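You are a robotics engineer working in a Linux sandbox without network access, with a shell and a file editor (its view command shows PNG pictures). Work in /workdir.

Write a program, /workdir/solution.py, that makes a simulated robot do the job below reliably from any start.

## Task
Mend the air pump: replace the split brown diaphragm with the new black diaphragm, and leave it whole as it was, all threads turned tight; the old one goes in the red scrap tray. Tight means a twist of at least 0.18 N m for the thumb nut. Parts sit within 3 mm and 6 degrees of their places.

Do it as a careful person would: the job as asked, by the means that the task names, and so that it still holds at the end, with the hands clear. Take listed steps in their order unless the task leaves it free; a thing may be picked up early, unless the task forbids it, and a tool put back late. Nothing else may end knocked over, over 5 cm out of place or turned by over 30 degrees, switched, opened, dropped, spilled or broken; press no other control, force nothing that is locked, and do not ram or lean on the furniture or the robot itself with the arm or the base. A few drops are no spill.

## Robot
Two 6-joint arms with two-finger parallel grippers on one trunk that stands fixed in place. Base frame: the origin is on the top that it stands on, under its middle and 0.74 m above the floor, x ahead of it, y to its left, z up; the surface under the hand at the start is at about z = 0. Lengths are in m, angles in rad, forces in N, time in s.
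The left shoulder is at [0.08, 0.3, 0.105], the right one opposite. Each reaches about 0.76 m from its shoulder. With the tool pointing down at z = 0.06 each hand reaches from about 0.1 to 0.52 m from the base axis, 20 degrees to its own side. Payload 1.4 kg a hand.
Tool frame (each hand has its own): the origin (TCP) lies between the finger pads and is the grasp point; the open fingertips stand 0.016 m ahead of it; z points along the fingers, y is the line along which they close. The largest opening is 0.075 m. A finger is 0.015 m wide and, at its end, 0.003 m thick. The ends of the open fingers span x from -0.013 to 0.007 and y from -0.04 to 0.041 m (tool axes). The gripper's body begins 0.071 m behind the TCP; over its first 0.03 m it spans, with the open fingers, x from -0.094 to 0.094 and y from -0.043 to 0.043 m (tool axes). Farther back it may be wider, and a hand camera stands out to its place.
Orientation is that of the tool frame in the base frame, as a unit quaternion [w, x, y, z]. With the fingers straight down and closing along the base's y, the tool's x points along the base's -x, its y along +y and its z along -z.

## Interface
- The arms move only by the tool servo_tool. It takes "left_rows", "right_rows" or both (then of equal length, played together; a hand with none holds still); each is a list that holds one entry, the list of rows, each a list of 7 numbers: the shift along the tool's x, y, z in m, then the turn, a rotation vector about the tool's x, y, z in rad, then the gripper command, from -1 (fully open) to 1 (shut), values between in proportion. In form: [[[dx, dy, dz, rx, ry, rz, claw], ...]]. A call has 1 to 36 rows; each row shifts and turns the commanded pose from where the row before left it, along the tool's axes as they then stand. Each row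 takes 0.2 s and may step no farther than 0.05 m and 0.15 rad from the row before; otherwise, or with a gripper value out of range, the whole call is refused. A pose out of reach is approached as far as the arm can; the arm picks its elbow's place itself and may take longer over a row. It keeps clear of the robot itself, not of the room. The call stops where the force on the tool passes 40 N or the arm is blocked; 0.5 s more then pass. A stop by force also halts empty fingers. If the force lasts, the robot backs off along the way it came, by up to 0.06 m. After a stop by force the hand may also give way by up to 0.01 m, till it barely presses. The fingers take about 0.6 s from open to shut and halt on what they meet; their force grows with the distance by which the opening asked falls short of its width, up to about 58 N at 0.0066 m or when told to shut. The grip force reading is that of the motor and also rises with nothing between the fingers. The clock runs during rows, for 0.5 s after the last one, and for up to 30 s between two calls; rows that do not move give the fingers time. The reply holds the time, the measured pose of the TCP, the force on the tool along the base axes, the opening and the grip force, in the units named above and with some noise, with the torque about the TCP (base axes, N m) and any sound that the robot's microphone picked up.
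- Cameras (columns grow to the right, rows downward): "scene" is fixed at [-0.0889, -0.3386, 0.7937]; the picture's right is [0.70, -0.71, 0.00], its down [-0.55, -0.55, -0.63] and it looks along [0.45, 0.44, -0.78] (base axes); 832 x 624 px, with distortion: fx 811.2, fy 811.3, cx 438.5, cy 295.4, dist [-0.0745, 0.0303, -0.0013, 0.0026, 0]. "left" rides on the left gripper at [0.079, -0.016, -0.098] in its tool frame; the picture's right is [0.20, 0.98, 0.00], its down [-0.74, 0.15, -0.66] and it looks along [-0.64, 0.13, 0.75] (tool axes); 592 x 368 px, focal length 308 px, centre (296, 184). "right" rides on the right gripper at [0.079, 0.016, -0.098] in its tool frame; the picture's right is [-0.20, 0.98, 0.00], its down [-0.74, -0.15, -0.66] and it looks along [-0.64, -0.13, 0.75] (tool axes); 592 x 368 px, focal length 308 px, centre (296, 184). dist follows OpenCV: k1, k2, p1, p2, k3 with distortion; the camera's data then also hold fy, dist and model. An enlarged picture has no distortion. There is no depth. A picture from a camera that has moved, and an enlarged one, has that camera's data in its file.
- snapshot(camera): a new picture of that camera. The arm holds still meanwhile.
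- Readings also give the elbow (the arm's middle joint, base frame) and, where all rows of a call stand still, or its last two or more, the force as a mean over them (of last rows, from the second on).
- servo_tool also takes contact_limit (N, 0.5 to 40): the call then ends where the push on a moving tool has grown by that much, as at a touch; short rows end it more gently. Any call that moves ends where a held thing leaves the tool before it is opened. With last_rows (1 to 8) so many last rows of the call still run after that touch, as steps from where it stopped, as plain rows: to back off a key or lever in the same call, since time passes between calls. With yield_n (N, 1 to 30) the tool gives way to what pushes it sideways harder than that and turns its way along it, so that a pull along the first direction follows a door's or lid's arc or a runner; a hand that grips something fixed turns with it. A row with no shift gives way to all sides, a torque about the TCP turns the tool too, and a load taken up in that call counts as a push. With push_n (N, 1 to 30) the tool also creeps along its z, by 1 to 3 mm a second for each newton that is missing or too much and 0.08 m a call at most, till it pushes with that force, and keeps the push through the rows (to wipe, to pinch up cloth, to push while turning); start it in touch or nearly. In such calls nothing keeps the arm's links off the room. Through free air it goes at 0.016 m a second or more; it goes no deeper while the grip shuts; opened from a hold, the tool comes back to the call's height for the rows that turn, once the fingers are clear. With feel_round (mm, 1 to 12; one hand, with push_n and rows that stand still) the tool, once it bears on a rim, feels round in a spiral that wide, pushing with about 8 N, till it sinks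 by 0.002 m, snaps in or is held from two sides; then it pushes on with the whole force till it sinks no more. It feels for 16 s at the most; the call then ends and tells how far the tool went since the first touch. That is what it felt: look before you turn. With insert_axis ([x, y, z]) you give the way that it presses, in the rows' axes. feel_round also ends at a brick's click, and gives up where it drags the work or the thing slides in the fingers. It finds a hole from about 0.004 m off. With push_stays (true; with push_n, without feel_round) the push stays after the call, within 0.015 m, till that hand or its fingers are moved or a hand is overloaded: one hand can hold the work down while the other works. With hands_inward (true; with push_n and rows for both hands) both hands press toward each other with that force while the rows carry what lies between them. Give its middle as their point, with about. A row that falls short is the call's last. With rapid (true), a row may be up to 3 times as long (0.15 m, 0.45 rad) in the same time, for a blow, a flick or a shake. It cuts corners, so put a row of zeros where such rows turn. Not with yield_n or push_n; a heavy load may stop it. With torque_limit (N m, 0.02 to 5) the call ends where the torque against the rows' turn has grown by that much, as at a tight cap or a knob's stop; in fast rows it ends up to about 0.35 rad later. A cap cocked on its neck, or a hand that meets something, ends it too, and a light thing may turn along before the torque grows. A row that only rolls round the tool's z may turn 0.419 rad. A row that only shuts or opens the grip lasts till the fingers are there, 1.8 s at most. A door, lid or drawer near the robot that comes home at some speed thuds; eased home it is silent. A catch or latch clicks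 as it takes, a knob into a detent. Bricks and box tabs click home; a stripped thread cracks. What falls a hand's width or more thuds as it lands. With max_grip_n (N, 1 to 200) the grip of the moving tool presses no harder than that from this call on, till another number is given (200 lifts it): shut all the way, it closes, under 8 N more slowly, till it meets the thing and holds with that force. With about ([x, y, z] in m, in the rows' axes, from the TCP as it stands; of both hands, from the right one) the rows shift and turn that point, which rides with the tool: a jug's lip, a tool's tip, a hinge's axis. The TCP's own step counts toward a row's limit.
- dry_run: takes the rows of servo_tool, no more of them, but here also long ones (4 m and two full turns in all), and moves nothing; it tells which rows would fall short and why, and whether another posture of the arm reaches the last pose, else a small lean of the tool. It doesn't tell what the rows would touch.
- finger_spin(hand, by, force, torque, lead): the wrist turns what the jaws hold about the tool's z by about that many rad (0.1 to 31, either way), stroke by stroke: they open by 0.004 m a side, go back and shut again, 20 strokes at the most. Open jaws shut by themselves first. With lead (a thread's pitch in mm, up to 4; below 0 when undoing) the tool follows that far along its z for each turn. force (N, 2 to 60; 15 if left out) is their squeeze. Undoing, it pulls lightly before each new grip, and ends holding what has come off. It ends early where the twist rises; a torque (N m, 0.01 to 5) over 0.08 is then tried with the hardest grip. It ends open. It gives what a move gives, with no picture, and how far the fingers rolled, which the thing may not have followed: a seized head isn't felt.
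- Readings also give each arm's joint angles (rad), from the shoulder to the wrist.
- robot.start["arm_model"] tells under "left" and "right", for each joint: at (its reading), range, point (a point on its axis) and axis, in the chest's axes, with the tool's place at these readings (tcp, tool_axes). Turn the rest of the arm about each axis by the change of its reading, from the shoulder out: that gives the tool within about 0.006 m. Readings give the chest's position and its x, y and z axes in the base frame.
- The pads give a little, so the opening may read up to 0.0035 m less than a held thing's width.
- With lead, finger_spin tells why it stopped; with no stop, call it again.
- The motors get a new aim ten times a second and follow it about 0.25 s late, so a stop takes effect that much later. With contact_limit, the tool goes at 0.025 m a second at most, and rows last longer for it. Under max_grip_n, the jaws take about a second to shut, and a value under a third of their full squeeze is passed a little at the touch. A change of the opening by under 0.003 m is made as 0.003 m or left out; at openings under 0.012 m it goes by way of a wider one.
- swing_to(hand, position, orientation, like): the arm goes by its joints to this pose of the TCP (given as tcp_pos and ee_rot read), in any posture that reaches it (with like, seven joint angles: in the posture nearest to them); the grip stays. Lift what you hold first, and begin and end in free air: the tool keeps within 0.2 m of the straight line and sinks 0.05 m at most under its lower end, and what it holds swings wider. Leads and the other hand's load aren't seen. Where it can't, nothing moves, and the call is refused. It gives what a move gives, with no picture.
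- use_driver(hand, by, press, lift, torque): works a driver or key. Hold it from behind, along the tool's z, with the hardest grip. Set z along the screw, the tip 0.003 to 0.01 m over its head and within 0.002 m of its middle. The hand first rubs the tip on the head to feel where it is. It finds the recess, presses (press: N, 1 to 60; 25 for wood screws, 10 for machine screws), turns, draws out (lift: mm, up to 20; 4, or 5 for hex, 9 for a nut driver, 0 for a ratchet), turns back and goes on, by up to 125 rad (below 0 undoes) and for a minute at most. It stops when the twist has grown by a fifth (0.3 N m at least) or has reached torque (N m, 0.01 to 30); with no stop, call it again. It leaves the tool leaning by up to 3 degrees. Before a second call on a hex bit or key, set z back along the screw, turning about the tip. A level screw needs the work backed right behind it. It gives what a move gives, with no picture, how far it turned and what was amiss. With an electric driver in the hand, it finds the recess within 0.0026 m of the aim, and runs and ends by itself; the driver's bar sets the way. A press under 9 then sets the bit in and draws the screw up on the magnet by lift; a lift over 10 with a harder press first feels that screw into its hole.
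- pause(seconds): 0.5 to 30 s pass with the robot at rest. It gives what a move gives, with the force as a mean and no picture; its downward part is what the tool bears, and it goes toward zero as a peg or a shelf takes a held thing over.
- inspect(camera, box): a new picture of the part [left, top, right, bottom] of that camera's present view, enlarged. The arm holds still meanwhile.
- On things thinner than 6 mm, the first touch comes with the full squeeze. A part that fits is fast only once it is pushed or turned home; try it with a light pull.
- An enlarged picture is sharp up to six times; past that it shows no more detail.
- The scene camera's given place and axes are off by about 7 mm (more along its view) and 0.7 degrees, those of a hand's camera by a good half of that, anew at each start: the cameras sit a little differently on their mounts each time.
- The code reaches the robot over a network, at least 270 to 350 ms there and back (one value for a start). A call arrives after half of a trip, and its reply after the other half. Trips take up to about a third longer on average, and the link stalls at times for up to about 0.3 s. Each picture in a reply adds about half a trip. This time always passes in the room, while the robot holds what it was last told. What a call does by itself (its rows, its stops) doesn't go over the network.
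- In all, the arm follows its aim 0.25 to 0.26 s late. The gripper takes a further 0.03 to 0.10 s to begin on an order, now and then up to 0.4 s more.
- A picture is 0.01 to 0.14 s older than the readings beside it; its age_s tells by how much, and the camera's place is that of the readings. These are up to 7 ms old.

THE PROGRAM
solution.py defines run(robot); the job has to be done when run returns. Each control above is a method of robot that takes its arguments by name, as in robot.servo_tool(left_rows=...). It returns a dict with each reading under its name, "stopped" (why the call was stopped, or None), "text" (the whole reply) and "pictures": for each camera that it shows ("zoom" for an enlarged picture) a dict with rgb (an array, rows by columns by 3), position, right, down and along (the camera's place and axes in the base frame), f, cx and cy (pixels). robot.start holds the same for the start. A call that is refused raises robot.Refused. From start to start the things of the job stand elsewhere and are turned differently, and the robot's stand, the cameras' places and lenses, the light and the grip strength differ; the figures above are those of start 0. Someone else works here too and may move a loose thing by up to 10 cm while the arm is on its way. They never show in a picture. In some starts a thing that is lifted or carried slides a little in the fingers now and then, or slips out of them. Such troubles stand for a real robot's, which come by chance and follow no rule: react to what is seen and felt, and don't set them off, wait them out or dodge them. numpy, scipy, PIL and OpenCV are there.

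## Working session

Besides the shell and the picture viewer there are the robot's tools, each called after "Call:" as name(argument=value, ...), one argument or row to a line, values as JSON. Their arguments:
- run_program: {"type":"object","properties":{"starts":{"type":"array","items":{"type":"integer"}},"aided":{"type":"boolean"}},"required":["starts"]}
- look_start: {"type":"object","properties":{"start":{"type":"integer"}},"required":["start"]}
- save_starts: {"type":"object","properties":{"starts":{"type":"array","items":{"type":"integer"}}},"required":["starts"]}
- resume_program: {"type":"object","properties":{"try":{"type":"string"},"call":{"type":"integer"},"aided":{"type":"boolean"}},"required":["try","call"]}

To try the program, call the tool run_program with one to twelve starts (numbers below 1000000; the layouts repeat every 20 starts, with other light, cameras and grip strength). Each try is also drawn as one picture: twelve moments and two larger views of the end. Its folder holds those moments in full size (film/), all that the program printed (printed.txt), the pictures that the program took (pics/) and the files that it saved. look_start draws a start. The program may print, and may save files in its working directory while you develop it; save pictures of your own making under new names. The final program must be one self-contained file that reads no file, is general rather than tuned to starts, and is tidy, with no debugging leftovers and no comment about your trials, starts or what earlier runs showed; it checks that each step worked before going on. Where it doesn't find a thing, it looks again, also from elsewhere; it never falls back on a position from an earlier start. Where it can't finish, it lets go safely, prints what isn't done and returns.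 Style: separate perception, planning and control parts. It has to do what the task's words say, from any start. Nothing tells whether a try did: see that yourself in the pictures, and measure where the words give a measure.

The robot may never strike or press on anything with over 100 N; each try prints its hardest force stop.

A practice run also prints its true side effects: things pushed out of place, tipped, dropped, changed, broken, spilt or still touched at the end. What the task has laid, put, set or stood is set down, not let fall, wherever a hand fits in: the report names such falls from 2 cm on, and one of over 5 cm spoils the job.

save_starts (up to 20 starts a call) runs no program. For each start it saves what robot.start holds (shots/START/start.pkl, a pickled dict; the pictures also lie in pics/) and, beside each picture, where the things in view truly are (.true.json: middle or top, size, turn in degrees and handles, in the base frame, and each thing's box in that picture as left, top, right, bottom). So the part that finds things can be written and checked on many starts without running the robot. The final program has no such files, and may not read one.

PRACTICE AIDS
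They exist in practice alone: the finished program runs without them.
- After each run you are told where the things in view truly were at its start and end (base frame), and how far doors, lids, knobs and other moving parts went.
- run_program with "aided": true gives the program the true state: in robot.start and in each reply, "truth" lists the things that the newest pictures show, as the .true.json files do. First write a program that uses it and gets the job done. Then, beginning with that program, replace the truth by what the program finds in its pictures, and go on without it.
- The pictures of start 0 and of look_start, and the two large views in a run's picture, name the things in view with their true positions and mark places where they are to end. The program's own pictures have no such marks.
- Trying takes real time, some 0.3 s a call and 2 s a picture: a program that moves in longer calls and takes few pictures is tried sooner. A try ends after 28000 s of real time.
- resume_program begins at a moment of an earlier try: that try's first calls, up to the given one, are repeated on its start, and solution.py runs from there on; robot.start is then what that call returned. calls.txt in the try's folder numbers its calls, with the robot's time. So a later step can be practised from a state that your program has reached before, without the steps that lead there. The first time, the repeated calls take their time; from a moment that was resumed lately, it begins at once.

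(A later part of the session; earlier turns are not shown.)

Call:
run_program(
  starts=[4],
  aided=true,
)

```text
start 4: the program ran to its end; ended at 42 s after 39 calls; force stops 0; side effects: none; picture: runs/003_start4/film.png
truly, at the start (base frame, m): air pump chassis middle [0.281, 0.032, 0.043], turned -105.0 degrees; air pump cover middle [0.281, 0.032, 0.049], turned -105.0 degrees; new black diaphragm middle [0.191, 0.235, 0.022], turned -74.0 degrees; thumb nut middle [0.298, 0.095, 0.075], turned -105.0 degrees; thumb nut middle [0.264, -0.032, 0.075], turned -105.0 degrees; scrap top [0.238, -0.127, 0.013], turned -93.0 degrees; grey project board middle [0.309, 0.085, 0.005], turned -93.0 degrees; red scrap tray middle [0.238, -0.127, 0.02], turned -93.0 degrees; air pump leaflet middle [0.583, 0.093, 0.133], turned -90.0 degrees; orange towel middle [0.389, 0.569, 0.022], its own corners [[0.479, 0.58, 0.003], [0.396, 0.669, 0.003], [0.305, 0.68, 0.022], [0.308, 0.441, 0.005]], 30% lying open; cream laundry basket middle [0.54, -0.635, 0.045], turned 90.0 degrees; teal t-shirt middle [0.544, -0.658, 0.046], its own corners (two of the hem, then the upper outer ends) [[0.662, -0.655, 0.007], [0.533, -0.676, 0.005], [0.63, -0.528, 0.006], [0.622, -0.722, 0.005]], the middle of its top edge [0.428, -0.627, 0.007], 13% lying open
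truly, at the end (base frame, m): air pump chassis middle [0.281, 0.032, 0.043], turned -105.0 degrees; air pump cover middle [0.281, 0.032, 0.049], turned -105.0 degrees; new black diaphragm middle [0.191, 0.235, 0.022], turned -74.0 degrees; thumb nut middle [0.298, 0.095, 0.075], turned -105.0 degrees; thumb nut middle [0.264, -0.032, 0.075], turned -105.0 degrees; scrap top [0.238, -0.127, 0.013], turned -93.0 degrees; grey project board middle [0.309, 0.085, 0.005], turned -93.0 degrees; red scrap tray middle [0.238, -0.127, 0.02], turned -93.0 degrees; air pump leaflet middle [0.583, 0.093, 0.133], turned -90.0 degrees; cream laundry basket middle [0.54, -0.635, 0.045], turned 90.0 degrees; teal t-shirt middle [0.544, -0.658, 0.046], its own corners (two of the hem, then the upper outer ends) [[0.662, -0.655, 0.007], [0.533, -0.676, 0.005], [0.63, -0.528, 0.006], [0.622, -0.722, 0.005]], the middle of its top edge [0.428, -0.627, 0.007], 13% lying open
.23] [0.2, -0.5, 0.7] 0.075 [] 1.16 None
ax2 -1 34.9 [0.2956 0.1377 0.1456] [-0.23  1.49 -0.23] [-0.3, 0.7, -0.7] 0.075 [] 0.7 None
ax2 -1 36.0 [0.2954 0.1378 0.1459] [-0.23  1.49 -0.23] [-0.6, 0.6, -1.2] 0.075 [] 0.74 None
ax2 -1 37.0 [0.2953 0.1379 0.1461] [-0.23  1.49 -0.23] [0.8, 0.6, 1.1] 0.075 [] 0.67 None
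ax2 -1 38.1 [0.2954 0.1378 0.1473] [-0.23  1.49 -0.23] [-1.7, 0.7, -0.5] 0.075 [] 0.75 None
ax2 -1 39.1 [0.2953 0.1377 0.1483] [-0.23  1.49 -0.23] [-1.3, 1.1, -0.6] 0.075 [] 1.1 None
time: 39.1
left_tcp_pos: [0.2953, 0.1377, 0.1483]
left_ee_rot: [-0.013, 0.002, 1.0, -0.002]
left_ft_force: [-1.3, 1.1, -0.6]
left_wrist_torque: [-0.02, 0.0, 0.05]
left_finger_gap: 0.075
left_gripper_force: 0.0
left_joint angles: [0.518, 0.218, 0.0, 1.496, 1.449, 1.555, 0.515]
left_elbow: [0.1271, 0.262, 0.3631]
right_tcp_pos: [0.3984, -0.2975, 0.1205]
right_ee_rot: [-0.013, 0.001, 1.0, 0.0]
right_ft_force: [0.3, -0.8, 0.3]
right_wrist_torque: [0.01, -0.03, 0.0]
right_finger_gap: 0.075
right_gripper_force: 0.1
right_joint angles: [0.005, 0.461, 0.0, 1.279, 1.428, 1.571, 0.009]
right_elbow: [0.197, -0.2989, 0.342]
left joints allow a turn about the tool's z of: [2.793, -1.571]
chest position: [-0.0, 0.0001, 0.1051]
chest axes: [[1.0, 0.0, 0.0], [0.0, 1.0, 0.0], [0.0, 0.0, 1.0]]
time: 41.0
left_tcp_pos: [0.2953, 0.1376, 0.1483]
left_ee_rot: [-0.013, 0.002, 1.0, -0.002]
left_ft_force: [-0.9, -0.2, -0.1]
left_mean force: [-0.96, 0.68, -0.43]
left_wrist_torque: [0.0, -0.04, -0.02]
left_finger_gap: 0.075
left_gripper_force: 0.0
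left_joint angles: [0.518, 0.218, 0.0, 1.496, 1.449, 1.555, 0.515]
left_elbow: [0.1271, 0.262, 0.3631]
right_tcp_pos: [0.3984, -0.2975, 0.1205]
right_ee_rot: [-0.013, 0.001, 1.0, 0.0]
right_ft_force: [0.8, 0.3, 0.1]
right_mean force: [-0.01, -0.16, -0.06]
right_wrist_torque: [-0.01, -0.01, -0.01]
right_finger_gap: 0.075
right_gripper_force: 0.1
right_joint angles: [0.005, 0.461, 0.0, 1.279, 1.428, 1.571, 0.009]
right_elbow: [0.197, -0.2989, 0.342]
chest position: [-0.0, 0.0001, 0.1051]
chest axes: [[1.0, 0.0, 0.0], [0.0, 1.0, 0.0], [0.0, 0.0, 1.0]]
left hand would fall short: row 1 (row 1: joint 4 at its end (1 is at the shoulder); short by 0.331 m and 0.0 rad; no clear posture reaches the last pose from here)
taken {'position': array([0.2201, 0.1219, 0.2469]), 'right': array([-2.005e-01,  9.797e-01,  3.000e-04]), 'down': array([0.7549, 0.1543, 0.6374]), 'along': array([ 0.6244,  0.128 , -0.7706]), 'f': 307.9, 'cx': 296.0, 'cy': 184.0, 'age_s': 0.024}
```

```bash
cd /workdir; d=$(ls -d runs/* | tail -1); cat $d/printed.txt; ls $d/pics | head -20
```

```text
zero 0.9 [0.3951 0.2966 0.1139] [-0.23  1.95  0.  ] [0.7, 0.5, 0.0] 0.075 [] 0.75 None
time: 0.9
left_tcp_pos: [0.3951, 0.2966, 0.1139]
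left_ee_rot: [-0.017, 0.0, 1.0, -0.002]
left_ft_force: [0.7, 0.5, 0.0]
left_mean force: [0.02, -0.46, 0.05]
left_wrist_torque: [0.04, 0.03, 0.0]
left_finger_gap: 0.075
left_gripper_force: 0.1
left_joint angles: [0.007, 0.45, 0.0, 1.321, 1.403, 1.567, 0.007]
left_elbow: [0.195, 0.299, 0.3429]
right_tcp_pos: [0.3985, -0.2975, 0.1205]
right_ee_rot: [-0.013, 0.001, 1.0, 0.0]
right_ft_force: [-0.4, 0.0, 0.2]
right_mean force: [0.05, 0.38, 0.2]
right_wrist_torque: [0.0, 0.0, 0.01]
right_finger_gap: 0.075
right_gripper_force: 0.1
right_joint angles: [0.005, 0.461, 0.0, 1.279, 1.428, 1.569, 0.009]
right_elbow: [0.197, -0.2989, 0.342]
left joints allow a turn about the tool's z of: [2.094, -2.094]
chest position: [-0.0, 0.0001, 0.1051]
chest axes: [[1.0, 0.0, 0.0], [0.0, 1.0, 0.0], [0.0, 0.0, 1.0]]
zero 2.1 [0.3951 0.2966 0.1139] [-0.23  1.95  0.  ] [-0.2, -0.3, -0.6] 0.075 [] 0.89 None
up 60 3.3 [0.3961 0.2971 0.1464] [-0.23  1.49  0.  ] [3.3, 0.3, 2.0] 0.075 [] 0.94 None
zero 4.3 [0.3966 0.2967 0.146 ] [-0.23  1.38  0.  ] [-0.7, -0.1, 0.3] 0.075 [] 0.73 None
x-100 y-160 6.0 [0.2958 0.138  0.1467] [-0.11  1.72 -0.23] [3.1, -1.2, 0.6] 0.075 [] 1.15 None
zero 7.1 [0.2955 0.1377 0.1467] [-0.11  1.72 -0.34] [0.9, -0.2, 1.1] 0.075 [] 1.2 None
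ax0 1 8.2 [0.2948 0.1369 0.1465] [-0.11  1.72 -0.34] [2.5, -1.1, 1.8] 0.075 [] 0.74 None
ax0 1 9.3 [0.2946 0.1374 0.1477] [-0.23  1.6  -0.34] [1.9, 0.0, 0.9] 0.075 [] 0.7 None
ax0 1 10.3 [0.2941 0.1376 0.1479] [-0.23  1.6  -0.34] [1.5, -1.0, 0.2] 0.075 [] 0.76 None
ax0 1 11.5 [0.2935 0.1379 0.1481] [-0.23  1.6  -0.34] [1.3, -1.1, 1.0] 0.075 [] 0.79 None
ax0 1 12.5 [0.2917 0.1377 0.1478] [-0.11  1.72 -0.23] [2.1, -0.9, -1.8] 0.075 [] 1.27 None
ax0 -1 13.6 [0.2918 0.1375 0.1476] [-0.11  1.72 -0.23] [0.2, 0.4, -0.3] 0.075 [] 0.79 None
ax0 -1 14.6 [0.2919 0.1371 0.1477] [-0.11  1.6  -0.34] [2.8, -1.2, 0.9] 0.075 [] 0.84 None
ax0 -1 15.7 [0.2929 0.1373 0.1487] [-0.23  1.49 -0.23] [-0.4, 1.3, -1.4] 0.075 [] 0.82 None
ax0 -1 16.7 [0.2936 0.1373 0.149 ] [-0.23  1.49 -0.11] [-1.9, 0.6, -0.5] 0.075 [] 0.76 None
ax0 -1 17.8 [0.2941 0.1376 0.1491] [-0.23  1.49 -0.11] [-2.2, 1.0, -1.1] 0.075 [] 1.21 None
ax1 1 18.9 [0.2948 0.1381 0.149 ] [-0.23  1.49 -0.11] [-2.4, 2.6, -1.6] 0.075 [] 0.81 None
ax1 1 19.9 [0.2949 0.1381 0.1487] [-0.23  1.49 -0.11] [-1.3, 0.7, 0.0] 0.075 [] 0.78 None
ax1 1 21.0 [0.2953 0.1396 0.1489] [-0.23  1.49  0.  ] [3.5, -2.8, 0.8] 0.075 [] 0.79 None
ax1 1 22.0 [0.2954 0.1398 0.1487] [-0.23  1.49  0.  ] [0.3, -0.3, 0.9] 0.075 [] 0.77 None
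ax1 1 23.1 [0.2963 0.1411 0.1484] [-0.23  1.6   0.  ] [0.4, -1.1, 0.3] 0.075 [] 1.26 None
ax1 -1 24.2 [0.2959 0.1409 0.1482] [-0.11  1.72 -0.11] [1.4, -0.7, 0.6] 0.075 [] 0.8 None
ax1 -1 25.3 [0.2956 0.1408 0.1483] [-0.11  1.72 -0.11] [1.1, 0.4, 0.3] 0.075 [] 0.75 None
ax1 -1 26.3 [0.2952 0.1398 0.1483] [-0.11  1.72 -0.11] [-0.2, 0.9, -0.7] 0.075 [] 0.7 None
ax1 -1 27.4 [0.2946 0.1394 0.1484] [-0.11  1.72 -0.23] [0.3, 0.5, -0.8] 0.075 [] 0.75 None
ax1 -1 28.5 [0.2955 0.1388 0.1483] [-0.23  1.6  -0.23] [-0.4, 0.6, -1.5] 0.075 [] 1.33 None
ax2 1 29.6 [0.2953 0.1382 0.1484] [-0.23  1.49 -0.23] [-1.1, 0.0, 0.6] 0.075 [] 0.76 None
ax2 1 30.7 [0.2953 0.1383 0.1484] [-0.23  1.49 -0.23] [-1.0, 0.4, -0.3] 0.075 [] 0.72 None
ax2 1 31.7 [0.2962 0.138  0.147 ] [-0.34  1.38 -0.23] [0.4, -0.5, 0.6] 0.075 [] 0.73 None
ax2 1 32.8 [0.2953 0.1378 0.1463] [-0.23  1.49 -0.23] [0.9, 0.0, 0.2] 0.075 [] 0.71 None
ax2 1 33.8 [0.2956 0.1377 0.1456] [-0.23  1.38 -0.23] [0.2, -0.5, 0.7] 0.075 [] 1.16 None
ax2 -1 34.9 [0.2956 0.1377 0.1456] [-0.23  1.49 -0.23] [-0.3, 0.7, -0.7] 0.075 [] 0.7 None
ax2 -1 36.0 [0.2954 0.1378 0.1459] [-0.23  1.49 -0.23] [-0.6, 0.6, -1.2] 0.075 [] 0.74 None
ax2 -1 37.0 [0.2953 0.1379 0.1461] [-0.23  1.49 -0.23] [0.8, 0.6, 1.1] 0.075 [] 0.67 None
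ax2 -1 38.1 [0.2954 0.1378 0.1473] [-0.23  1.49 -0.23] [-1.7, 0.7, -0.5] 0.075 [] 0.75 None
ax2 -1 39.1 [0.2953 0.1377 0.1483] [-0.23  1.49 -0.23] [-1.3, 1.1, -0.6] 0.075 [] 1.1 None
time: 39.1
left_tcp_pos: [0.2953, 0.1377, 0.1483]
left_ee_rot: [-0.013, 0.002, 1.0, -0.002]
left_ft_force: [-1.3, 1.1, -0.6]
left_wrist_torque: [-0.02, 0.0, 0.05]
left_finger_gap: 0.075
left_gripper_force: 0.0
left_joint angles: [0.518, 0.218, 0.0, 1.496, 1.449, 1.555, 0.515]
left_elbow: [0.1271, 0.262, 0.3631]
right_tcp_pos: [0.3984, -0.2975, 0.1205]
right_ee_rot: [-0.013, 0.001, 1.0, 0.0]
right_ft_force: [0.3, -0.8, 0.3]
right_wrist_torque: [0.01, -0.03, 0.0]
right_finger_gap: 0.075
right_gripper_force: 0.1
right_joint angles: [0.005, 0.461, 0.0, 1.279, 1.428, 1.571, 0.009]
right_elbow: [0.197, -0.2989, 0.342]
left joints allow a turn about the tool's z of: [2.793, -1.571]
chest position: [-0.0, 0.0001, 0.1051]
chest axes: [[1.0, 0.0, 0.0], [0.0, 1.0, 0.0], [0.0, 0.0, 1.0]]
time: 41.0
left_tcp_pos: [0.2953, 0.1376, 0.1483]
left_ee_rot: [-0.013, 0.002, 1.0, -0.002]
left_ft_force: [-0.9, -0.2, -0.1]
left_mean force: [-0.96, 0.68, -0.43]
left_wrist_torque: [0.0, -0.04, -0.02]
left_finger_gap: 0.075
left_gripper_force: 0.0
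left_joint angles: [0.518, 0.218, 0.0, 1.496, 1.449, 1.555, 0.515]
left_elbow: [0.1271, 0.262, 0.3631]
right_tcp_pos: [0.3984, -0.2975, 0.1205]
right_ee_rot: [-0.013, 0.001, 1.0, 0.0]
right_ft_force: [0.8, 0.3, 0.1]
right_mean force: [-0.01, -0.16, -0.06]
right_wrist_torque: [-0.01, -0.01, -0.01]
right_finger_gap: 0.075
right_gripper_force: 0.1
right_joint angles: [0.005, 0.461, 0.0, 1.279, 1.428, 1.571, 0.009]
right_elbow: [0.197, -0.2989, 0.342]
chest position: [-0.0, 0.0001, 0.1051]
chest axes: [[1.0, 0.0, 0.0], [0.0, 1.0, 0.0], [0.0, 0.0, 1.0]]
left hand would fall short: row 1 (row 1: joint 4 at its end (1 is at the shoulder); short by 0.331 m and 0.0 rad; no clear posture reaches the last pose from here)
taken {'position': array([0.2201, 0.1219, 0.2469]), 'right': array([-2.005e-01,  9.797e-01,  3.000e-04]), 'down': array([0.7549, 0.1543, 0.6374]), 'along': array([ 0.6244,  0.128 , -0.7706]), 'f': 307.9, 'cx': 296.0, 'cy': 184.0, 'age_s': 0.024}
000_left.json
000_left.png
000_right.json
000_right.png
000_scene.json
000_scene.png
046_left.json
046_left.png
```

```bash
cd /workdir; cat > solution.py <<'E'
import numpy as np, cv2, time
from scipy.spatial.transform import Rotation as Ro
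def pose(r,h):
    q=r[h+'_ee_rot']; return np.array(r[h+'_tcp_pos']), Ro.from_quat([q[1],q[2],q[3],q[0]])
def run(robot):
    r=robot.start
    last=[pose(r,'left')[0]]
    def sv(rows,tag='',**k):
        t=time.time()
        r=robot.servo_tool(left_rows=[[list(map(float,x)) for x in rows]],**k)
        p,R=pose(r,'left')
        print(tag,r['time'],p,np.round((p-last[0])*1000,1),np.round((R*Ro.from_quat([0,1,0,0]).inv()).as_rotvec(degrees=True),2),r['left_ft_force'],r['stopped'])
        last[0]=p
        return r
    for d in (-30,-30,-30,30,30,-30,30,-10,10,-10,10,-4,-4,4,4,4,-2,-2,-2):
        r=sv([[0,0,d/1000,0,0,0,-1]],f'z {d}')
    for d in (30,30,30,-30,30,-10,10,-4,-4,4,4,4,-2,-2,-2):
        r=sv([[d/1000,0,0,0,0,0,-1]],f'x {d}')
    for d in (-30,-30,-30,30,-30,10,-10,4,4,-4,-4,-4,2,2,2):
        r=sv([[0,d/1000,0,0,0,0,-1]],f'y {d}')
    for ax in range(3):
      for d in (5,5,-5,-5,-1,-1,1,1,1,-1):
        row=[0,0,0,0,0,0,-1]; row[3+ax]=np.radians(d)
        r=sv([row],f'r{ax} {d}')
    print(' '*1500)
E
```

```text
(no output)
```

Call:
run_program(
  starts=[4],
)

```text
start 4: the program ran to its end; ended at 86 s after 79 calls; force stops 0; side effects: none; picture: runs/004_start4/film.png
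truly, at the start (base frame, m): air pump chassis middle [0.281, 0.032, 0.043], turned -105.0 degrees; air pump cover middle [0.281, 0.032, 0.049], turned -105.0 degrees; new black diaphragm middle [0.191, 0.235, 0.022], turned -74.0 degrees; thumb nut middle [0.298, 0.095, 0.075], turned -105.0 degrees; thumb nut middle [0.264, -0.032, 0.075], turned -105.0 degrees; scrap top [0.238, -0.127, 0.013], turned -93.0 degrees; grey project board middle [0.309, 0.085, 0.005], turned -93.0 degrees; red scrap tray middle [0.238, -0.127, 0.02], turned -93.0 degrees; air pump leaflet middle [0.583, 0.093, 0.133], turned -90.0 degrees; orange towel middle [0.389, 0.569, 0.022], its own corners [[0.479, 0.58, 0.003], [0.396, 0.669, 0.003], [0.305, 0.68, 0.022], [0.308, 0.441, 0.005]], 30% lying open; cream laundry basket middle [0.54, -0.635, 0.045], turned 90.0 degrees; teal t-shirt middle [0.544, -0.658, 0.046], its own corners (two of the hem, then the upper outer ends) [[0.662, -0.655, 0.007], [0.533, -0.676, 0.005], [0.63, -0.528, 0.006], [0.622, -0.722, 0.005]], the middle of its top edge [0.428, -0.627, 0.007], 13% lying open
truly, at the end (base frame, m): air pump chassis middle [0.281, 0.032, 0.043], turned -105.0 degrees; air pump cover middle [0.281, 0.032, 0.049], turned -105.0 degrees; new black diaphragm middle [0.191, 0.235, 0.022], turned -74.0 degrees; thumb nut middle [0.298, 0.095, 0.075], turned -105.0 degrees; thumb nut middle [0.264, -0.032, 0.075], turned -105.0 degrees; scrap top [0.238, -0.127, 0.013], turned -93.0 degrees; grey project board middle [0.309, 0.085, 0.005], turned -93.0 degrees; red scrap tray middle [0.238, -0.127, 0.02], turned -93.0 degrees; air pump leaflet middle [0.583, 0.093, 0.133], turned -90.0 degrees; cream laundry basket middle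 [0.54, -0.635, 0.045], turned 90.0 degrees; orange towel middle [0.389, 0.569, 0.022], its own corners [[0.479, 0.58, 0.003], [0.396, 0.669, 0.003], [0.305, 0.68, 0.022], [0.308, 0.441, 0.005]], 30% lying open; teal t-shirt middle [0.544, -0.658, 0.046], its own corners (two of the hem, then the upper outer ends) [[0.662, -0.655, 0.007], [0.533, -0.676, 0.005], [0.63, -0.528, 0.006], [0.622, -0.722, 0.005]], the middle of its top edge [0.428, -0.627, 0.007], 13% lying open
88 0.0911] [ 1.3 -0.3  0. ] [-0.11  1.72  0.  ] [1.6, -0.7, -0.2] None
r2 5 75.6 [0.3056 0.21   0.091 ] [-0.5  1.2 -0.1] [-0.23  1.72 -4.81] [2.9, -1.4, 0.4] None
r2 5 76.7 [0.3051 0.2086 0.091 ] [-0.5 -1.4  0. ] [-0.34  1.49 -9.64] [5.1, -0.3, 0.9] None
r2 -5 77.8 [0.3061 0.209  0.0911] [1.  0.4 0.1] [-0.34  1.38 -5.16] [0.7, 0.3, -0.4] None
r2 -5 79.0 [0.305  0.2085 0.0911] [-1.1 -0.5  0. ] [-0.23  1.6  -0.11] [2.2, 0.1, -1.0] None
r2 -1 80.1 [0.3052 0.2085 0.0909] [ 0.2  0.  -0.2] [-0.23  1.6   0.57] [-0.7, -1.0, -0.3] None
r2 -1 81.1 [0.3056 0.2077 0.0909] [ 0.4 -0.8  0. ] [-0.23  1.6   1.95] [0.3, -1.8, 0.1] None
r2 1 82.2 [0.3057 0.2084 0.0908] [ 0.1  0.7 -0.1] [-0.11  1.6   1.26] [3.2, -0.9, 1.2] None
r2 1 83.3 [0.3055 0.2089 0.0909] [-0.2  0.5  0.1] [-0.23  1.6   0.34] [2.2, -1.4, -0.3] None
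r2 1 84.4 [0.305  0.2091 0.0911] [-0.5  0.2  0.2] [-0.23  1.72 -0.46] [-0.9, -0.5, -0.2] None
r2 -1 85.4 [0.3052 0.2091 0.091 ] [ 0.2  0.  -0.1] [-0.23  1.72 -0.11] [0.1, -0.6, -0.3] None
```

```bash
cd /workdir; d=$(ls -d runs/* | tail -1); cat $d/printed.txt
```

```text
z -30 0.9 [0.3949 0.2975 0.1434] [-0.3  0.9 29.5] [-0.23  1.83  0.  ] [-7.1, -1.5, -3.3] None
z -30 2.1 [0.3952 0.2962 0.1456] [ 0.3 -1.3  2.2] [-0.23  1.83 -0.11] [-1.2, -0.8, -1.9] None
z -30 3.1 [0.3952 0.2966 0.1457] [0.  0.4 0.1] [-0.23  1.72  0.  ] [-1.3, 0.0, -0.6] None
z 30 4.2 [0.3958 0.2971 0.1158] [  0.6   0.5 -29.9] [-0.23  1.83  0.  ] [6.0, -0.2, 1.6] None
z 30 5.3 [0.394  0.2965 0.0865] [ -1.8  -0.6 -29.3] [-0.23  1.6  -0.11] [2.5, -0.3, 2.3] None
z -30 6.4 [0.393  0.2969 0.1143] [-1.   0.4 27.8] [-0.23  1.95 -0.11] [0.5, -0.9, -0.4] None
z 30 7.5 [0.3933 0.2969 0.0869] [  0.3   0.  -27.4] [-0.23  1.6   0.  ] [2.0, -0.4, 0.8] None
z -10 8.6 [0.3927 0.2974 0.0948] [-0.6  0.5  7.9] [-0.23  1.83  0.  ] [6.1, 0.1, 1.1] None
z 10 9.6 [0.3924 0.2967 0.0863] [-0.3 -0.7 -8.5] [-0.23  1.83  0.  ] [-3.6, -0.6, -1.3] None
z -10 10.7 [0.3931 0.297  0.0955] [0.7 0.3 9.2] [-0.23  1.83 -0.11] [-6.4, 0.6, -2.3] None
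z 10 11.8 [0.3942 0.297  0.0878] [ 1.1  0.  -7.7] [-0.23  1.38 -0.11] [0.9, 0.4, 0.6] None
z -4 12.9 [0.3929 0.2969 0.09  ] [-1.3 -0.1  2.2] [-0.23  1.72 -0.11] [-0.8, 0.3, -0.4] None
z -4 14.0 [0.3938 0.2975 0.0939] [0.9 0.6 3.9] [-0.23  1.6   0.  ] [-1.9, -0.7, -1.1] None
z 4 15.1 [0.3936 0.2966 0.0906] [-0.2 -0.9 -3.3] [-0.23  1.6  -0.11] [0.2, 0.1, 0.4] None
z 4 16.2 [0.3936 0.2969 0.0875] [ 0.   0.3 -3.1] [-0.23  1.49 -0.11] [0.9, -0.1, 0.8] None
z 4 17.4 [0.3937 0.297  0.0841] [ 0.1  0.1 -3.4] [-0.23  1.38 -0.11] [-0.5, 0.6, 0.4] None
z -2 18.4 [0.3932 0.297  0.0844] [-0.5  0.   0.3] [-0.23  1.6  -0.11] [-1.2, 0.7, -0.7] None
z -2 19.5 [0.3928 0.2969 0.0853] [-0.4 -0.1  0.9] [-0.23  1.72 -0.11] [-1.7, -0.5, -0.3] None
z -2 20.5 [0.3935 0.297  0.0883] [0.7 0.1 3. ] [-0.23  1.49 -0.11] [-1.0, 0.1, -0.7] None
x 30 21.6 [0.3648 0.2965 0.0885] [-28.7  -0.5   0.2] [-0.23  1.6  -0.11] [3.1, 0.2, 2.4] None
x 30 22.6 [0.335  0.2969 0.0901] [-29.8   0.4   1.6] [-0.23  1.6  -0.11] [4.8, -0.2, 1.6] None
x 30 23.6 [0.3037 0.2972 0.0911] [-31.3   0.3   1. ] [-0.23  1.6  -0.11] [4.1, 0.5, 2.2] None
x -30 24.7 [0.3314 0.2969 0.0905] [27.7 -0.3 -0.6] [-0.23  1.72 -0.11] [-4.3, 0.3, -0.6] None
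x 30 25.7 [0.3044 0.297  0.0911] [-27.    0.1   0.6] [-0.23  1.49 -0.11] [3.6, 0.0, 1.4] None
x -10 26.8 [0.3122 0.2968 0.0909] [ 7.8 -0.2 -0.2] [-0.23  1.6  -0.11] [-2.5, -0.5, -1.2] None
x 10 27.9 [0.3044 0.2969 0.0902] [-7.8  0.1 -0.7] [-0.23  1.72 -0.11] [2.4, -0.4, -0.4] None
x -4 29.0 [0.3064 0.2969 0.091 ] [2.  0.  0.8] [-0.23  1.6  -0.11] [-2.3, 0.1, -0.1] None
x -4 30.1 [0.3109 0.2971 0.0908] [ 4.5  0.2 -0.2] [-0.23  1.6  -0.11] [-1.2, 0.2, -1.3] None
x 4 31.2 [0.3084 0.2967 0.0903] [-2.5 -0.4 -0.5] [-0.23  1.72 -0.11] [1.5, 0.7, 0.2] None
x 4 32.2 [0.3049 0.2967 0.0911] [-3.5  0.   0.8] [-0.23  1.6  -0.11] [0.9, -0.5, 1.0] None
x 4 33.3 [0.2997 0.2966 0.0903] [-5.2 -0.1 -0.8] [-0.23  1.72 -0.11] [1.1, -0.5, 1.5] None
x -2 34.3 [0.3005 0.2966 0.0905] [0.8 0.  0.2] [-0.23  1.72 -0.11] [-2.4, 0.1, -1.0] None
x -2 35.4 [0.3023 0.297  0.0905] [1.8 0.4 0. ] [-0.23  1.6  -0.11] [-1.2, -0.6, -1.3] None
x -2 36.5 [0.3044 0.2969 0.0904] [ 2.1 -0.1 -0.1] [-0.23  1.6  -0.11] [-1.1, -0.9, 0.2] None
y -30 37.6 [0.3049 0.2677 0.0916] [  0.5 -29.2   1.2] [-0.23  1.49 -0.23] [-1.2, 0.6, -0.2] None
y -30 38.6 [0.3049 0.2374 0.091 ] [  0.  -30.3  -0.6] [-0.23  1.49 -0.23] [-3.1, 2.4, -2.0] None
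y -30 39.8 [0.3047 0.2083 0.0911] [ -0.2 -29.1   0.1] [-0.11  1.49 -0.23] [-1.2, 0.3, -0.3] None
y 30 40.8 [0.3063 0.2376 0.0907] [ 1.6 29.3 -0.4] [-0.23  1.6   0.11] [1.7, -1.1, 0.3] None
y -30 41.9 [0.3044 0.2082 0.0908] [ -1.9 -29.4   0.1] [-0.11  1.49 -0.23] [-2.4, -0.1, -0.9] None
y 10 43.0 [0.3056 0.2173 0.0903] [ 1.2  9.1 -0.5] [-0.11  1.72  0.  ] [-0.5, -0.3, 0.5] None
y -10 44.0 [0.3041 0.2085 0.0915] [-1.5 -8.8  1.2] [-0.23  1.49 -0.11] [-0.4, 0.5, 0.9] None
y 4 45.2 [0.3048 0.2101 0.0912] [ 0.7  1.6 -0.3] [-0.23  1.49 -0.11] [0.6, -0.6, 1.0] None
y 4 46.2 [0.3058 0.2143 0.091 ] [ 1.   4.2 -0.2] [-0.23  1.49  0.  ] [0.4, -0.8, 0.5] None
y -4 47.3 [0.3052 0.2121 0.091 ] [-0.6 -2.2  0. ] [-0.11  1.49 -0.11] [-0.2, 0.8, 0.8] None
y -4 48.4 [0.3047 0.2082 0.0909] [-0.5 -3.9 -0.1] [-0.11  1.6  -0.11] [-4.7, 1.7, -2.1] None
y -4 49.5 [0.305  0.2037 0.0912] [ 0.3 -4.5  0.3] [-0.23  1.49 -0.23] [-1.7, 0.8, -0.1] None
y 2 50.6 [0.3055 0.2049 0.0913] [0.5 1.2 0.1] [-0.23  1.49 -0.11] [0.4, 0.2, -0.7] None
y 2 51.6 [0.306  0.2063 0.0912] [ 0.5  1.4 -0.1] [-0.23  1.49  0.  ] [1.0, -1.2, -0.2] None
y 2 52.7 [0.3058 0.208  0.091 ] [-0.2  1.7 -0.2] [-0.11  1.6   0.  ] [1.3, -1.3, 0.5] None
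r0 5 53.9 [0.3056 0.2086 0.0904] [-0.2  0.6 -0.6] [-4.93  1.49  0.23] [-2.1, -0.3, -0.9] None
r0 5 55.0 [0.306  0.2086 0.0906] [0.4 0.  0.2] [-9.87  1.72  0.34] [5.7, -2.0, 0.4] None
r0 -5 56.0 [0.3046 0.2091 0.0914] [-1.4  0.5  0.8] [-5.27  1.26  0.11] [-2.6, 0.8, -1.3] None
r0 -5 57.2 [0.3053 0.2088 0.0913] [ 0.7 -0.3 -0.1] [-0.46  1.26  0.11] [-2.0, 0.1, -2.1] None
r0 -1 58.5 [0.3051 0.2087 0.0913] [-0.2 -0.1  0. ] [0.69 1.49 0.  ] [1.2, 0.7, 0.6] None
r0 -1 59.6 [0.3049 0.2084 0.0913] [-0.2 -0.3  0. ] [ 1.37  1.37 -0.11] [-0.4, 0.5, -1.0] None
r0 1 60.6 [0.305  0.2079 0.0913] [ 0.1 -0.5  0. ] [ 0.92  1.49 -0.34] [3.8, -0.8, 0.3] None
r0 1 61.7 [0.3059 0.2086 0.0906] [ 0.9  0.7 -0.7] [ 0.11  1.6  -0.23] [1.1, -1.0, 0.8] None
r0 1 62.7 [0.3062 0.209  0.0907] [0.3 0.4 0.1] [-0.8   1.83 -0.11] [0.2, 0.8, 0.1] None
r0 -1 63.7 [0.3063 0.209  0.0901] [ 0.1  0.  -0.6] [-0.46  1.38  0.  ] [0.9, 1.4, -0.5] None
r1 5 64.8 [0.3046 0.2088 0.0916] [-1.7 -0.2  1.5] [-0.11  6.54  0.11] [-3.0, -0.2, -2.1] None
r1 5 65.9 [0.3047 0.2091 0.0918] [0.1 0.3 0.2] [-0.11 11.36  0.11] [-4.4, 2.0, -0.8] None
r1 -5 67.0 [0.3061 0.2093 0.091 ] [ 1.4  0.2 -0.8] [-0.23  6.65  0.  ] [1.9, -0.6, 1.2] None
r1 -5 68.0 [0.3055 0.2088 0.0916] [-0.6 -0.5  0.6] [-0.57  1.6  -0.11] [1.2, 0.4, 1.6] None
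r1 -1 69.1 [0.3052 0.2085 0.0911] [-0.3 -0.3 -0.5] [-0.34  0.92 -0.11] [1.3, 0.7, 0.1] None
r1 -1 70.2 [0.3052 0.2085 0.0906] [ 0.   0.  -0.5] [-0.34  0.11 -0.23] [1.5, -0.9, 0.3] None
r1 1 71.3 [0.3048 0.2096 0.0907] [-0.4  1.1  0.1] [-0.46  0.46  0.  ] [-4.1, 1.1, -2.2] None
r1 1 72.4 [0.3049 0.2091 0.0904] [ 0.1 -0.5 -0.3] [-0.23  1.15  0.  ] [-1.4, 0.5, -1.5] None
r1 1 73.4 [0.3048 0.2091 0.0911] [-0.1  0.   0.7] [-0.11  1.95  0.  ] [-0.6, -1.0, -1.0] None
r1 -1 74.5 [0.3061 0.2088 0.0911] [ 1.3 -0.3  0. ] [-0.11  1.72  0.  ] [1.6, -0.7, -0.2] None
r2 5 75.6 [0.3056 0.21   0.091 ] [-0.5  1.2 -0.1] [-0.23  1.72 -4.81] [2.9, -1.4, 0.4] None
r2 5 76.7 [0.3051 0.2086 0.091 ] [-0.5 -1.4  0. ] [-0.34  1.49 -9.64] [5.1, -0.3, 0.9] None
r2 -5 77.8 [0.3061 0.209  0.0911] [1.  0.4 0.1] [-0.34  1.38 -5.16] [0.7, 0.3, -0.4] None
r2 -5 79.0 [0.305  0.2085 0.0911] [-1.1 -0.5  0. ] [-0.23  1.6  -0.11] [2.2, 0.1, -1.0] None
r2 -1 80.1 [0.3052 0.2085 0.0909] [ 0.2  0.  -0.2] [-0.23  1.6   0.57] [-0.7, -1.0, -0.3] None
r2 -1 81.1 [0.3056 0.2077 0.0909] [ 0.4 -0.8  0. ] [-0.23  1.6   1.95] [0.3, -1.8, 0.1] None
r2 1 82.2 [0.3057 0.2084 0.0908] [ 0.1  0.7 -0.1] [-0.11  1.6   1.26] [3.2, -0.9, 1.2] None
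r2 1 83.3 [0.3055 0.2089 0.0909] [-0.2  0.5  0.1] [-0.23  1.6   0.34] [2.2, -1.4, -0.3] None
r2 1 84.4 [0.305  0.2091 0.0911] [-0.5  0.2  0.2] [-0.23  1.72 -0.46] [-0.9, -0.5, -0.2] None
r2 -1 85.4 [0.3052 0.2091 0.091 ] [ 0.2  0.  -0.1] [-0.23  1.72 -0.11] [0.1, -0.6, -0.3] None
                                                                                                                                                                                                                                                                                                                                                                                                                                                                                                                                                                                                                                                                                                                                                                                                                                                                                                                                                                                                                                                                                                                                                                                                                                                                                                                                                                                                                                                                                                                                                            
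```

```bash
cd /workdir
cat > kin.py <<'E'
import numpy as np,pickle
from scipy.spatial.transform import Rotation as Ro
st=pickle.load(open('shots/4/start.pkl','rb'))
def fk(m,q):
    T=np.eye(4)
    for i in range(7):
        a=np.array(m['axis'][i],float)
        if not a.any(): continue
        R=Ro.from_rotvec(a/np.linalg.norm(a)*(q[i]-m['at'][i])).as_matrix(); p=np.array(m['point'][i])
        A=np.eye(4);A[:3,:3]=R;A[:3,3]=p-R@p
        T=T@A
    E=np.eye(4);E[:3,:3]=np.array(m['tool_axes']).T;E[:3,3]=m['tcp']
    T=T@E; T[2,3]+=0.105
    return T
def ik(m,T,q0,margin=0.09):
    q=np.array(q0,float); lo=np.array(m['range'])[:,0]+margin; hi=np.array(m['range'])[:,1]-margin; lo[2]=hi[2]=0
    for it in range(60):
        F=fk(m,q); e=np.r_[T[:3,3]-F[:3,3],0.2*Ro.from_matrix(T[:3,:3]@F[:3,:3].T).as_rotvec()]
        if np.linalg.norm(e)<1e-4: break
        J=np.zeros((6,7))
        for i in range(7):
            d=q.copy();d[i]+=1e-4;G=fk(m,d);J[:,i]=np.r_[G[:3,3]-F[:3,3],0.2*Ro.from_matrix(G[:3,:3]@F[:3,:3].T).as_rotvec()]/1e-4
        q=np.clip(q+np.clip(J.T@np.linalg.solve(J@J.T+1e-5*np.eye(6),e),-.3,.3),lo,hi)
    return q,np.linalg.norm(e)
if __name__=='__main__':
    m=st['arm_model']['left']
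    print(fk(m,[0.518, 0.218, 0.0, 1.496, 1.449, 1.555, 0.515]))
    for pitch in (-10,-5,0,5,10,20,30,45,60):
        print('pitch out',pitch)
        for z in (0.02,0.05,0.08,0.11,0.13,0.15,0.17,0.2,0.25):
            ok=[];q=m['at']
            for r in np.arange(0.06,0.75,0.02):
                T=np.eye(4);T[:3,:3]=(Ro.from_euler('y',-pitch,degrees=True)*Ro.from_quat([0,1,0,0])).as_matrix();T[:3,3]=[0.06+r,0.3,z]
                q1,e=ik(m,T,q)
                if e<1e-3: ok.append(r);q=q1
            print('  z',z,(round(min(ok),2),round(max(ok),2)) if ok else None,end=';')
        print()
E
time python3 kin.py
```

```text
[[-0.99968248  0.00284705 -0.02651644  0.29536609]
 [ 0.00289365  0.99999958 -0.00301977  0.13793393]
 [ 0.02650831 -0.00309089 -0.99969028  0.14809522]
 [ 0.          0.          0.          1.        ]]
pitch out -10
  z 0.02 (np.float64(0.06), np.float64(0.38));  z 0.05 (np.float64(0.06), np.float64(0.36));  z 0.08 (np.float64(0.06), np.float64(0.32));  z 0.11 (np.float64(0.1), np.float64(0.26));  z 0.13 None;  z 0.15 None;  z 0.17 None;  z 0.2 None;  z 0.25 None;
pitch out -5
  z 0.02 (np.float64(0.06), np.float64(0.42));  z 0.05 (np.float64(0.06), np.float64(0.4));  z 0.08 (np.float64(0.06), np.float64(0.36));  z 0.11 (np.float64(0.1), np.float64(0.32));  z 0.13 (np.float64(0.14), np.float64(0.28));  z 0.15 None;  z 0.17 None;  z 0.2 None;  z 0.25 None;
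pitch out 0
  z 0.02 (np.float64(0.06), np.float64(0.44));  z 0.05 (np.float64(0.06), np.float64(0.42));  z 0.08 (np.float64(0.06), np.float64(0.4));  z 0.11 (np.float64(0.08), np.float64(0.36));  z 0.13 (np.float64(0.12), np.float64(0.34));  z 0.15 (np.float64(0.16), np.float64(0.28));  z 0.17 None;  z 0.2 None;  z 0.25 None;
pitch out 5
  z 0.02 (np.float64(0.06), np.float64(0.48));  z 0.05 (np.float64(0.06), np.float64(0.46));  z 0.08 (np.float64(0.06), np.float64(0.44));  z 0.11 (np.float64(0.08), np.float64(0.42));  z 0.13 (np.float64(0.1), np.float64(0.38));  z 0.15 (np.float64(0.14), np.float64(0.36));  z 0.17 (np.float64(0.2), np.float64(0.3));  z 0.2 None;  z 0.25 None;
pitch out 10
  z 0.02 (np.float64(0.06), np.float64(0.5));  z 0.05 (np.float64(0.06), np.float64(0.48));  z 0.08 (np.float64(0.06), np.float64(0.46));  z 0.11 (np.float64(0.08), np.float64(0.44));  z 0.13 (np.float64(0.1), np.float64(0.42));  z 0.15 (np.float64(0.12), np.float64(0.4));  z 0.17 (np.float64(0.16), np.float64(0.36));  z 0.2 None;  z 0.25 None;
pitch out 20
  z 0.02 (np.float64(0.06), np.float64(0.54));  z 0.05 (np.float64(0.06), np.float64(0.54));  z 0.08 (np.float64(0.06), np.float64(0.52));  z 0.11 (np.float64(0.06), np.float64(0.5));  z 0.13 (np.float64(0.08), np.float64(0.5));  z 0.15 (np.float64(0.1), np.float64(0.48));  z 0.17 (np.float64(0.12), np.float64(0.46));  z 0.2 (np.float64(0.16), np.float64(0.42));  z 0.25 None;
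pitch out 30
  z 0.02 (np.float64(0.08), np.float64(0.58));  z 0.05 (np.float64(0.06), np.float64(0.58));  z 0.08 (np.float64(0.06), np.float64(0.56));  z 0.11 (np.float64(0.06), np.float64(0.56));  z 0.13 (np.float64(0.08), np.float64(0.54));  z 0.15 (np.float64(0.08), np.float64(0.54));  z 0.17 (np.float64(0.1), np.float64(0.52));  z 0.2 (np.float64(0.12), np.float64(0.5));  z 0.25 (np.float64(0.18), np.float64(0.44));
pitch out 45
  z 0.02 (np.float64(0.14), np.float64(0.66));  z 0.05 (np.float64(0.14), np.float64(0.64));  z 0.08 (np.float64(0.12), np.float64(0.64));  z 0.11 (np.float64(0.08), np.float64(0.62));  z 0.13 (np.float64(0.06), np.float64(0.62));  z 0.15 (np.float64(0.06), np.float64(0.6));  z 0.17 (np.float64(0.06), np.float64(0.6));  z 0.2 (np.float64(0.08), np.float64(0.58));  z 0.25 (np.float64(0.1), np.float64(0.54));
pitch out 60
  z 0.02 (np.float64(0.3), np.float64(0.7));  z 0.05 (np.float64(0.24), np.float64(0.7));  z 0.08 (np.float64(0.18), np.float64(0.7));  z 0.11 (np.float64(0.16), np.float64(0.68));  z 0.13 (np.float64(0.16), np.float64(0.68));  z 0.15 (np.float64(0.14), np.float64(0.68));  z 0.17 (np.float64(0.12), np.float64(0.66));  z 0.2 (np.float64(0.08), np.float64(0.64));  z 0.25 (np.float64(0.06), np.float64(0.62));
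real	1m44.196s
user	1m44.264s
sys	0m0.036s
```

```bash
cd /workdir
python3 - <<'E'
import json,numpy as np
for s in range(20):
    t={x['name']:x for x in json.load(open(f'/workdir/shots/{s}/pics/000_left.true.json'))['things']+json.load(open(f'/workdir/shots/{s}/pics/000_scene.true.json'))['things']}
    c=np.array(t['air pump chassis']['centre'][:2]);y=np.radians(t['air pump chassis']['yaw']);u=np.array([np.cos(y),np.sin(y)])
    pts=[c-0.066*u,c-0.01*u,c+0.066*u]+[np.array(t[n]['centre'][:2]) if n in t else np.array([np.nan]*2) for n in('new black diaphragm','red scrap tray')]
    o=''
    for b in([.06,.3],[.06,-.3]):
        d=c-b
        o+=' | '+' '.join('%.3f'%np.linalg.norm(p-b) for p in pts)+' relyaw %4.0f'%((np.degrees(y-np.arctan2(d[1],d[0]))+180)%360-180)
    print('%2d'%s,o)
E
cat > lib0.py <<'E'
import numpy as np, cv2, time, pickle
from scipy.spatial.transform import Rotation as Ro
np.set_printoptions(precision=4,suppress=True,linewidth=200)
def T_(R=np.eye(3),p=(0,0,0)):
    T=np.eye(4);T[:3,:3]=R;T[:3,3]=p;return T
def pose(r,h):
    q=r[h+'_ee_rot']; return T_(Ro.from_quat([q[1],q[2],q[3],q[0]]).as_matrix(),r[h+'_tcp_pos'])
DOWN=np.diag([-1.,1,-1])
def down(p,yaw=0,pitch=0):
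    return T_(Ro.from_euler('ZY',[yaw,-pitch],degrees=True).as_matrix()@DOWN,p)
class Arm:
    def __init__(s,robot,h):
        s.robot,s.h=robot,h; s.r=robot.start; s.g=-1
    @property
    def T(s): return pose(s.r,s.h)
    def rows(s,A,B,step=0.025,turn=0.12):
        D=np.linalg.inv(A)@B; rv=Ro.from_matrix(D[:3,:3]).as_rotvec()
        n=max(1,int(np.ceil(max(np.linalg.norm(D[:3,3])/step,np.linalg.norm(rv)/turn))))
        return [list(Ro.from_rotvec(-rv*i/n).apply(D[:3,3]/n))+list(rv/n)+[s.g] for i in range(n)]
    def send(s,rows,**k):
        for i in range(0,len(rows),36):
            s.r=s.robot.servo_tool(**{s.h+'_rows':[[[float(v) for v in x] for x in rows[i:i+36]]]},**k)
            if s.r['stopped']: print('STOP',s.r['stopped']);break
        return s.r
    def go(s,B,n=2,step=0.025,**k):
        for i in range(n):
            if i and np.linalg.norm(B[:3,3]-s.T[:3,3])<0.001: break
            s.send(s.rows(s.T,B,step),**k)
            if s.r['stopped']: break
        return s.r
    def grip(s,g,**k):
        s.g=g; return s.send([[0,0,0,0,0,0,g]],**k)
    def show(s,tag=''):
        r=s.r;h=s.h;print(tag,r['time'],r[h+'_tcp_pos'],np.round(Ro.from_matrix(s.T[:3,:3]@DOWN).as_euler('ZYX',degrees=True),1),'F',r[h+'_ft_force'],'M',r[h+'_wrist_torque'],'gap',r[h+'_finger_gap'],r[h+'_gripper_force'],r['stopped'],extra(r))
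def extra(r):
    return [l for l in r['text'].split('\n') if not l.startswith(('left_','right_','time','chest','left joints','right joints'))]
def truth(r,name):
    return [t for t in r.get('truth',[]) if name in t['name']]
E
cat > exp.py <<'E'
def run(robot):
    L=Arm(robot,'left'); log=[]
    def snap(tag):
        r=robot.snapshot(camera='left'); log.append((tag,L.r,r['pictures']['left'])); L.show(tag)
    c=np.array(truth(robot.start,'cover')[0]['centre']); yaw=truth(robot.start,'cover')[0]['yaw']
    u=np.array([np.cos(np.radians(yaw)),np.sin(np.radians(yaw)),0])
    L.go(down([0.36,0.28,0.135]))
    for k,(al,z,yw,pt) in enumerate([(-0.066,0.125,-45,0),(-0.066,0.125,yaw,0),(0,0.125,yaw,0),(0,0.125,-45,0),(0,0.125,0,0),(0,0.125,30,0),(0.03,0.16,-45,15)]):
        p=c+al*u;p[2]=z
        L.go(down(p,yw,pt)); snap(k)
        if k in(0,2):
            for b in ([148,60,444,244],[250,110,350,172]):
                log.append(('z',L.r,robot.inspect(camera='left',box=b)['pictures']['zoom']))
    L.grip(1); snap('shut')
    log.append(('z',L.r,robot.inspect(camera='left',box=[220,90,370,183])['pictures']['zoom']))
    robot.snapshot(camera='scene')
    pickle.dump(log,open('log.pkl','wb'))
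E
cat lib0.py exp.py > solution.py
```

```text
 0  | 0.318 0.334 0.369 0.222 0.533 relyaw  -67 | 0.510 0.455 0.382 0.557 0.259 relyaw -166
 1  | 0.266 0.320 0.394 0.169 0.423 relyaw  -14 | 0.474 0.446 0.418 0.552 0.290 relyaw -115
 2  | 0.334 0.356 0.396 0.197 0.461 relyaw  -62 | 0.542 0.492 0.426 0.632 0.270 relyaw -151
 3  | 0.268 0.319 0.390 0.161 0.461 relyaw  -21 | 0.459 0.422 0.378 0.649 0.272 relyaw -128
 4  | 0.314 0.342 0.389 0.146 0.463 relyaw  -55 | 0.462 0.408 0.337 0.551 0.248 relyaw -161
 5  | 0.283 0.339 0.415 0.114 0.461 relyaw    1 | 0.502 0.500 0.508 0.560 0.272 relyaw  -87
 6  | 0.341 0.373 0.425 0.176 nan relyaw  -50 | 0.520 0.475 0.419 0.528 nan relyaw -140
 7  | 0.375 0.412 0.468 0.211 0.494 relyaw  -45 | 0.510 0.472 0.426 0.553 0.291 relyaw -130
 8  | 0.348 0.381 0.433 0.261 0.445 relyaw  -49 | 0.549 0.509 0.459 0.606 0.273 relyaw -133
 9  | 0.363 0.365 0.382 0.276 0.546 relyaw  -82 | 0.604 0.551 0.479 0.483 0.269 relyaw -162
10  | 0.283 0.317 0.372 0.306 0.527 relyaw  -47 | 0.485 0.434 0.368 0.652 0.287 relyaw -153
11  | 0.471 0.527 0.603 0.282 0.681 relyaw   -2 | 0.304 0.299 0.307 0.373 0.257 relyaw  -89
12  | 0.582 0.638 0.714 nan 0.773 relyaw    2 | 0.277 0.294 0.331 nan 0.269 relyaw  -66
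13  | 0.267 0.292 0.337 0.084 0.448 relyaw  -57 | 0.463 0.407 0.331 0.612 0.260 relyaw -176
14  | 0.265 0.295 0.347 0.142 0.456 relyaw  -51 | 0.513 0.462 0.394 0.578 0.265 relyaw -155
15  | 0.321 0.346 0.391 0.215 0.461 relyaw  -58 | 0.462 0.408 0.335 0.616 0.272 relyaw -164
16  | 0.351 0.344 0.349 0.178 0.477 relyaw  -91 | 0.497 0.442 0.367 0.607 0.243 relyaw  168
17  | 0.483 0.539 0.615 0.275 0.707 relyaw   -4 | 0.285 0.276 0.282 0.386 0.220 relyaw  -91
18  | 0.329 0.351 0.392 0.234 0.436 relyaw  -61 | 0.575 0.528 0.468 0.616 0.289 relyaw -145
19  | 0.514 0.560 0.626 0.318 0.744 relyaw   31 | 0.235 0.264 0.315 0.394 0.232 relyaw  -52
```

Call:
run_program(
  starts=[4],
  aided=true,
)

```text
start 4: the program ran to its end; ended at 33 s after 29 calls; force stops 0; side effects: none; picture: runs/005_start4/film.png
truly, at the start (base frame, m): air pump chassis middle [0.281, 0.032, 0.043], turned -105.0 degrees; air pump cover middle [0.281, 0.032, 0.049], turned -105.0 degrees; new black diaphragm middle [0.191, 0.235, 0.022], turned -74.0 degrees; thumb nut middle [0.298, 0.095, 0.075], turned -105.0 degrees; thumb nut middle [0.264, -0.032, 0.075], turned -105.0 degrees; scrap top [0.238, -0.127, 0.013], turned -93.0 degrees; grey project board middle [0.309, 0.085, 0.005], turned -93.0 degrees; red scrap tray middle [0.238, -0.127, 0.02], turned -93.0 degrees; air pump leaflet middle [0.583, 0.093, 0.133], turned -90.0 degrees; orange towel middle [0.389, 0.569, 0.022], its own corners [[0.479, 0.58, 0.003], [0.396, 0.669, 0.003], [0.305, 0.68, 0.022], [0.308, 0.441, 0.005]], 30% lying open; cream laundry basket middle [0.54, -0.635, 0.045], turned 90.0 degrees; teal t-shirt middle [0.544, -0.658, 0.046], its own corners (two of the hem, then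 the upper outer ends) [[0.662, -0.655, 0.007], [0.533, -0.676, 0.005], [0.63, -0.528, 0.006], [0.622, -0.722, 0.005]], the middle of its top edge [0.428, -0.627, 0.007], 13% lying open
truly, at the end (base frame, m): air pump chassis middle [0.281, 0.032, 0.043], turned -105.0 degrees; air pump cover middle [0.281, 0.032, 0.049], turned -105.0 degrees; thumb nut middle [0.298, 0.095, 0.075], turned -105.0 degrees; thumb nut middle [0.264, -0.032, 0.075], turned -105.0 degrees; scrap top [0.238, -0.127, 0.013], turned -93.0 degrees; grey project board middle [0.309, 0.085, 0.005], turned -93.0 degrees; red scrap tray middle [0.238, -0.127, 0.02], turned -93.0 degrees; air pump leaflet middle [0.583, 0.093, 0.133], turned -90.0 degrees; cream laundry basket middle [0.54, -0.635, 0.045], turned 90.0 degrees; teal t-shirt middle [0.544, -0.658, 0.046], its own corners (two of the hem, then the upper outer ends) [[0.662, -0.655, 0.007], [0.533, -0.676, 0.005], [0.63, -0.528, 0.006], [0.622, -0.722, 0.005]], the middle of its top edge [0.428, -0.627, 0.007], 13% lying open
0 5.8 [0.2982, 0.0965, 0.1258] [-45.    0.2  -0.2] F [-0.3, 1.0, -0.2] M [0.0, 0.02, 0.04] gap 0.075 0.0 None []
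1 11.2 [0.2977, 0.0954, 0.1234] [-105.3    0.1   -0.1] F [-0.6, -0.1, -1.0] M [-0.01, -0.02, 0.0] gap 0.075 0.1 None []
2 14.2 [0.281, 0.0308, 0.1257] [-105.1   -0.1    0.1] F [-0.1, 1.4, 0.7] M [-0.02, 0.0, 0.02] gap 0.075 0.0 None []
3 19.5 [0.2808, 0.0317, 0.1245] [-44.9   0.    0.1] F [3.9, -4.0, 2.0] M [0.04, 0.02, -0.01] gap 0.075 0.1 None []
4 22.3 [0.2811, 0.0316, 0.1245] [0.1 0.2 0.3] F [1.6, -1.6, 1.5] M [-0.02, 0.04, -0.04] gap 0.075 0.1 None []
5 24.6 [0.2808, 0.0324, 0.1251] [29.9  0.  -0.1] F [1.0, -1.7, 1.0] M [0.03, 0.04, -0.05] gap 0.075 0.1 None []
6 29.4 [0.2732, 0.0036, 0.1592] [-45.2 -14.9  -0.2] F [-0.1, -0.1, -0.5] M [0.0, -0.02, 0.05] gap 0.075 0.0 None []
shut 31.4 [0.2727, 0.0034, 0.161] [-45.3 -15.1  -0.2] F [-0.5, 1.0, -0.4] M [0.01, -0.01, 0.01] gap 0.0 40.0 None []
```

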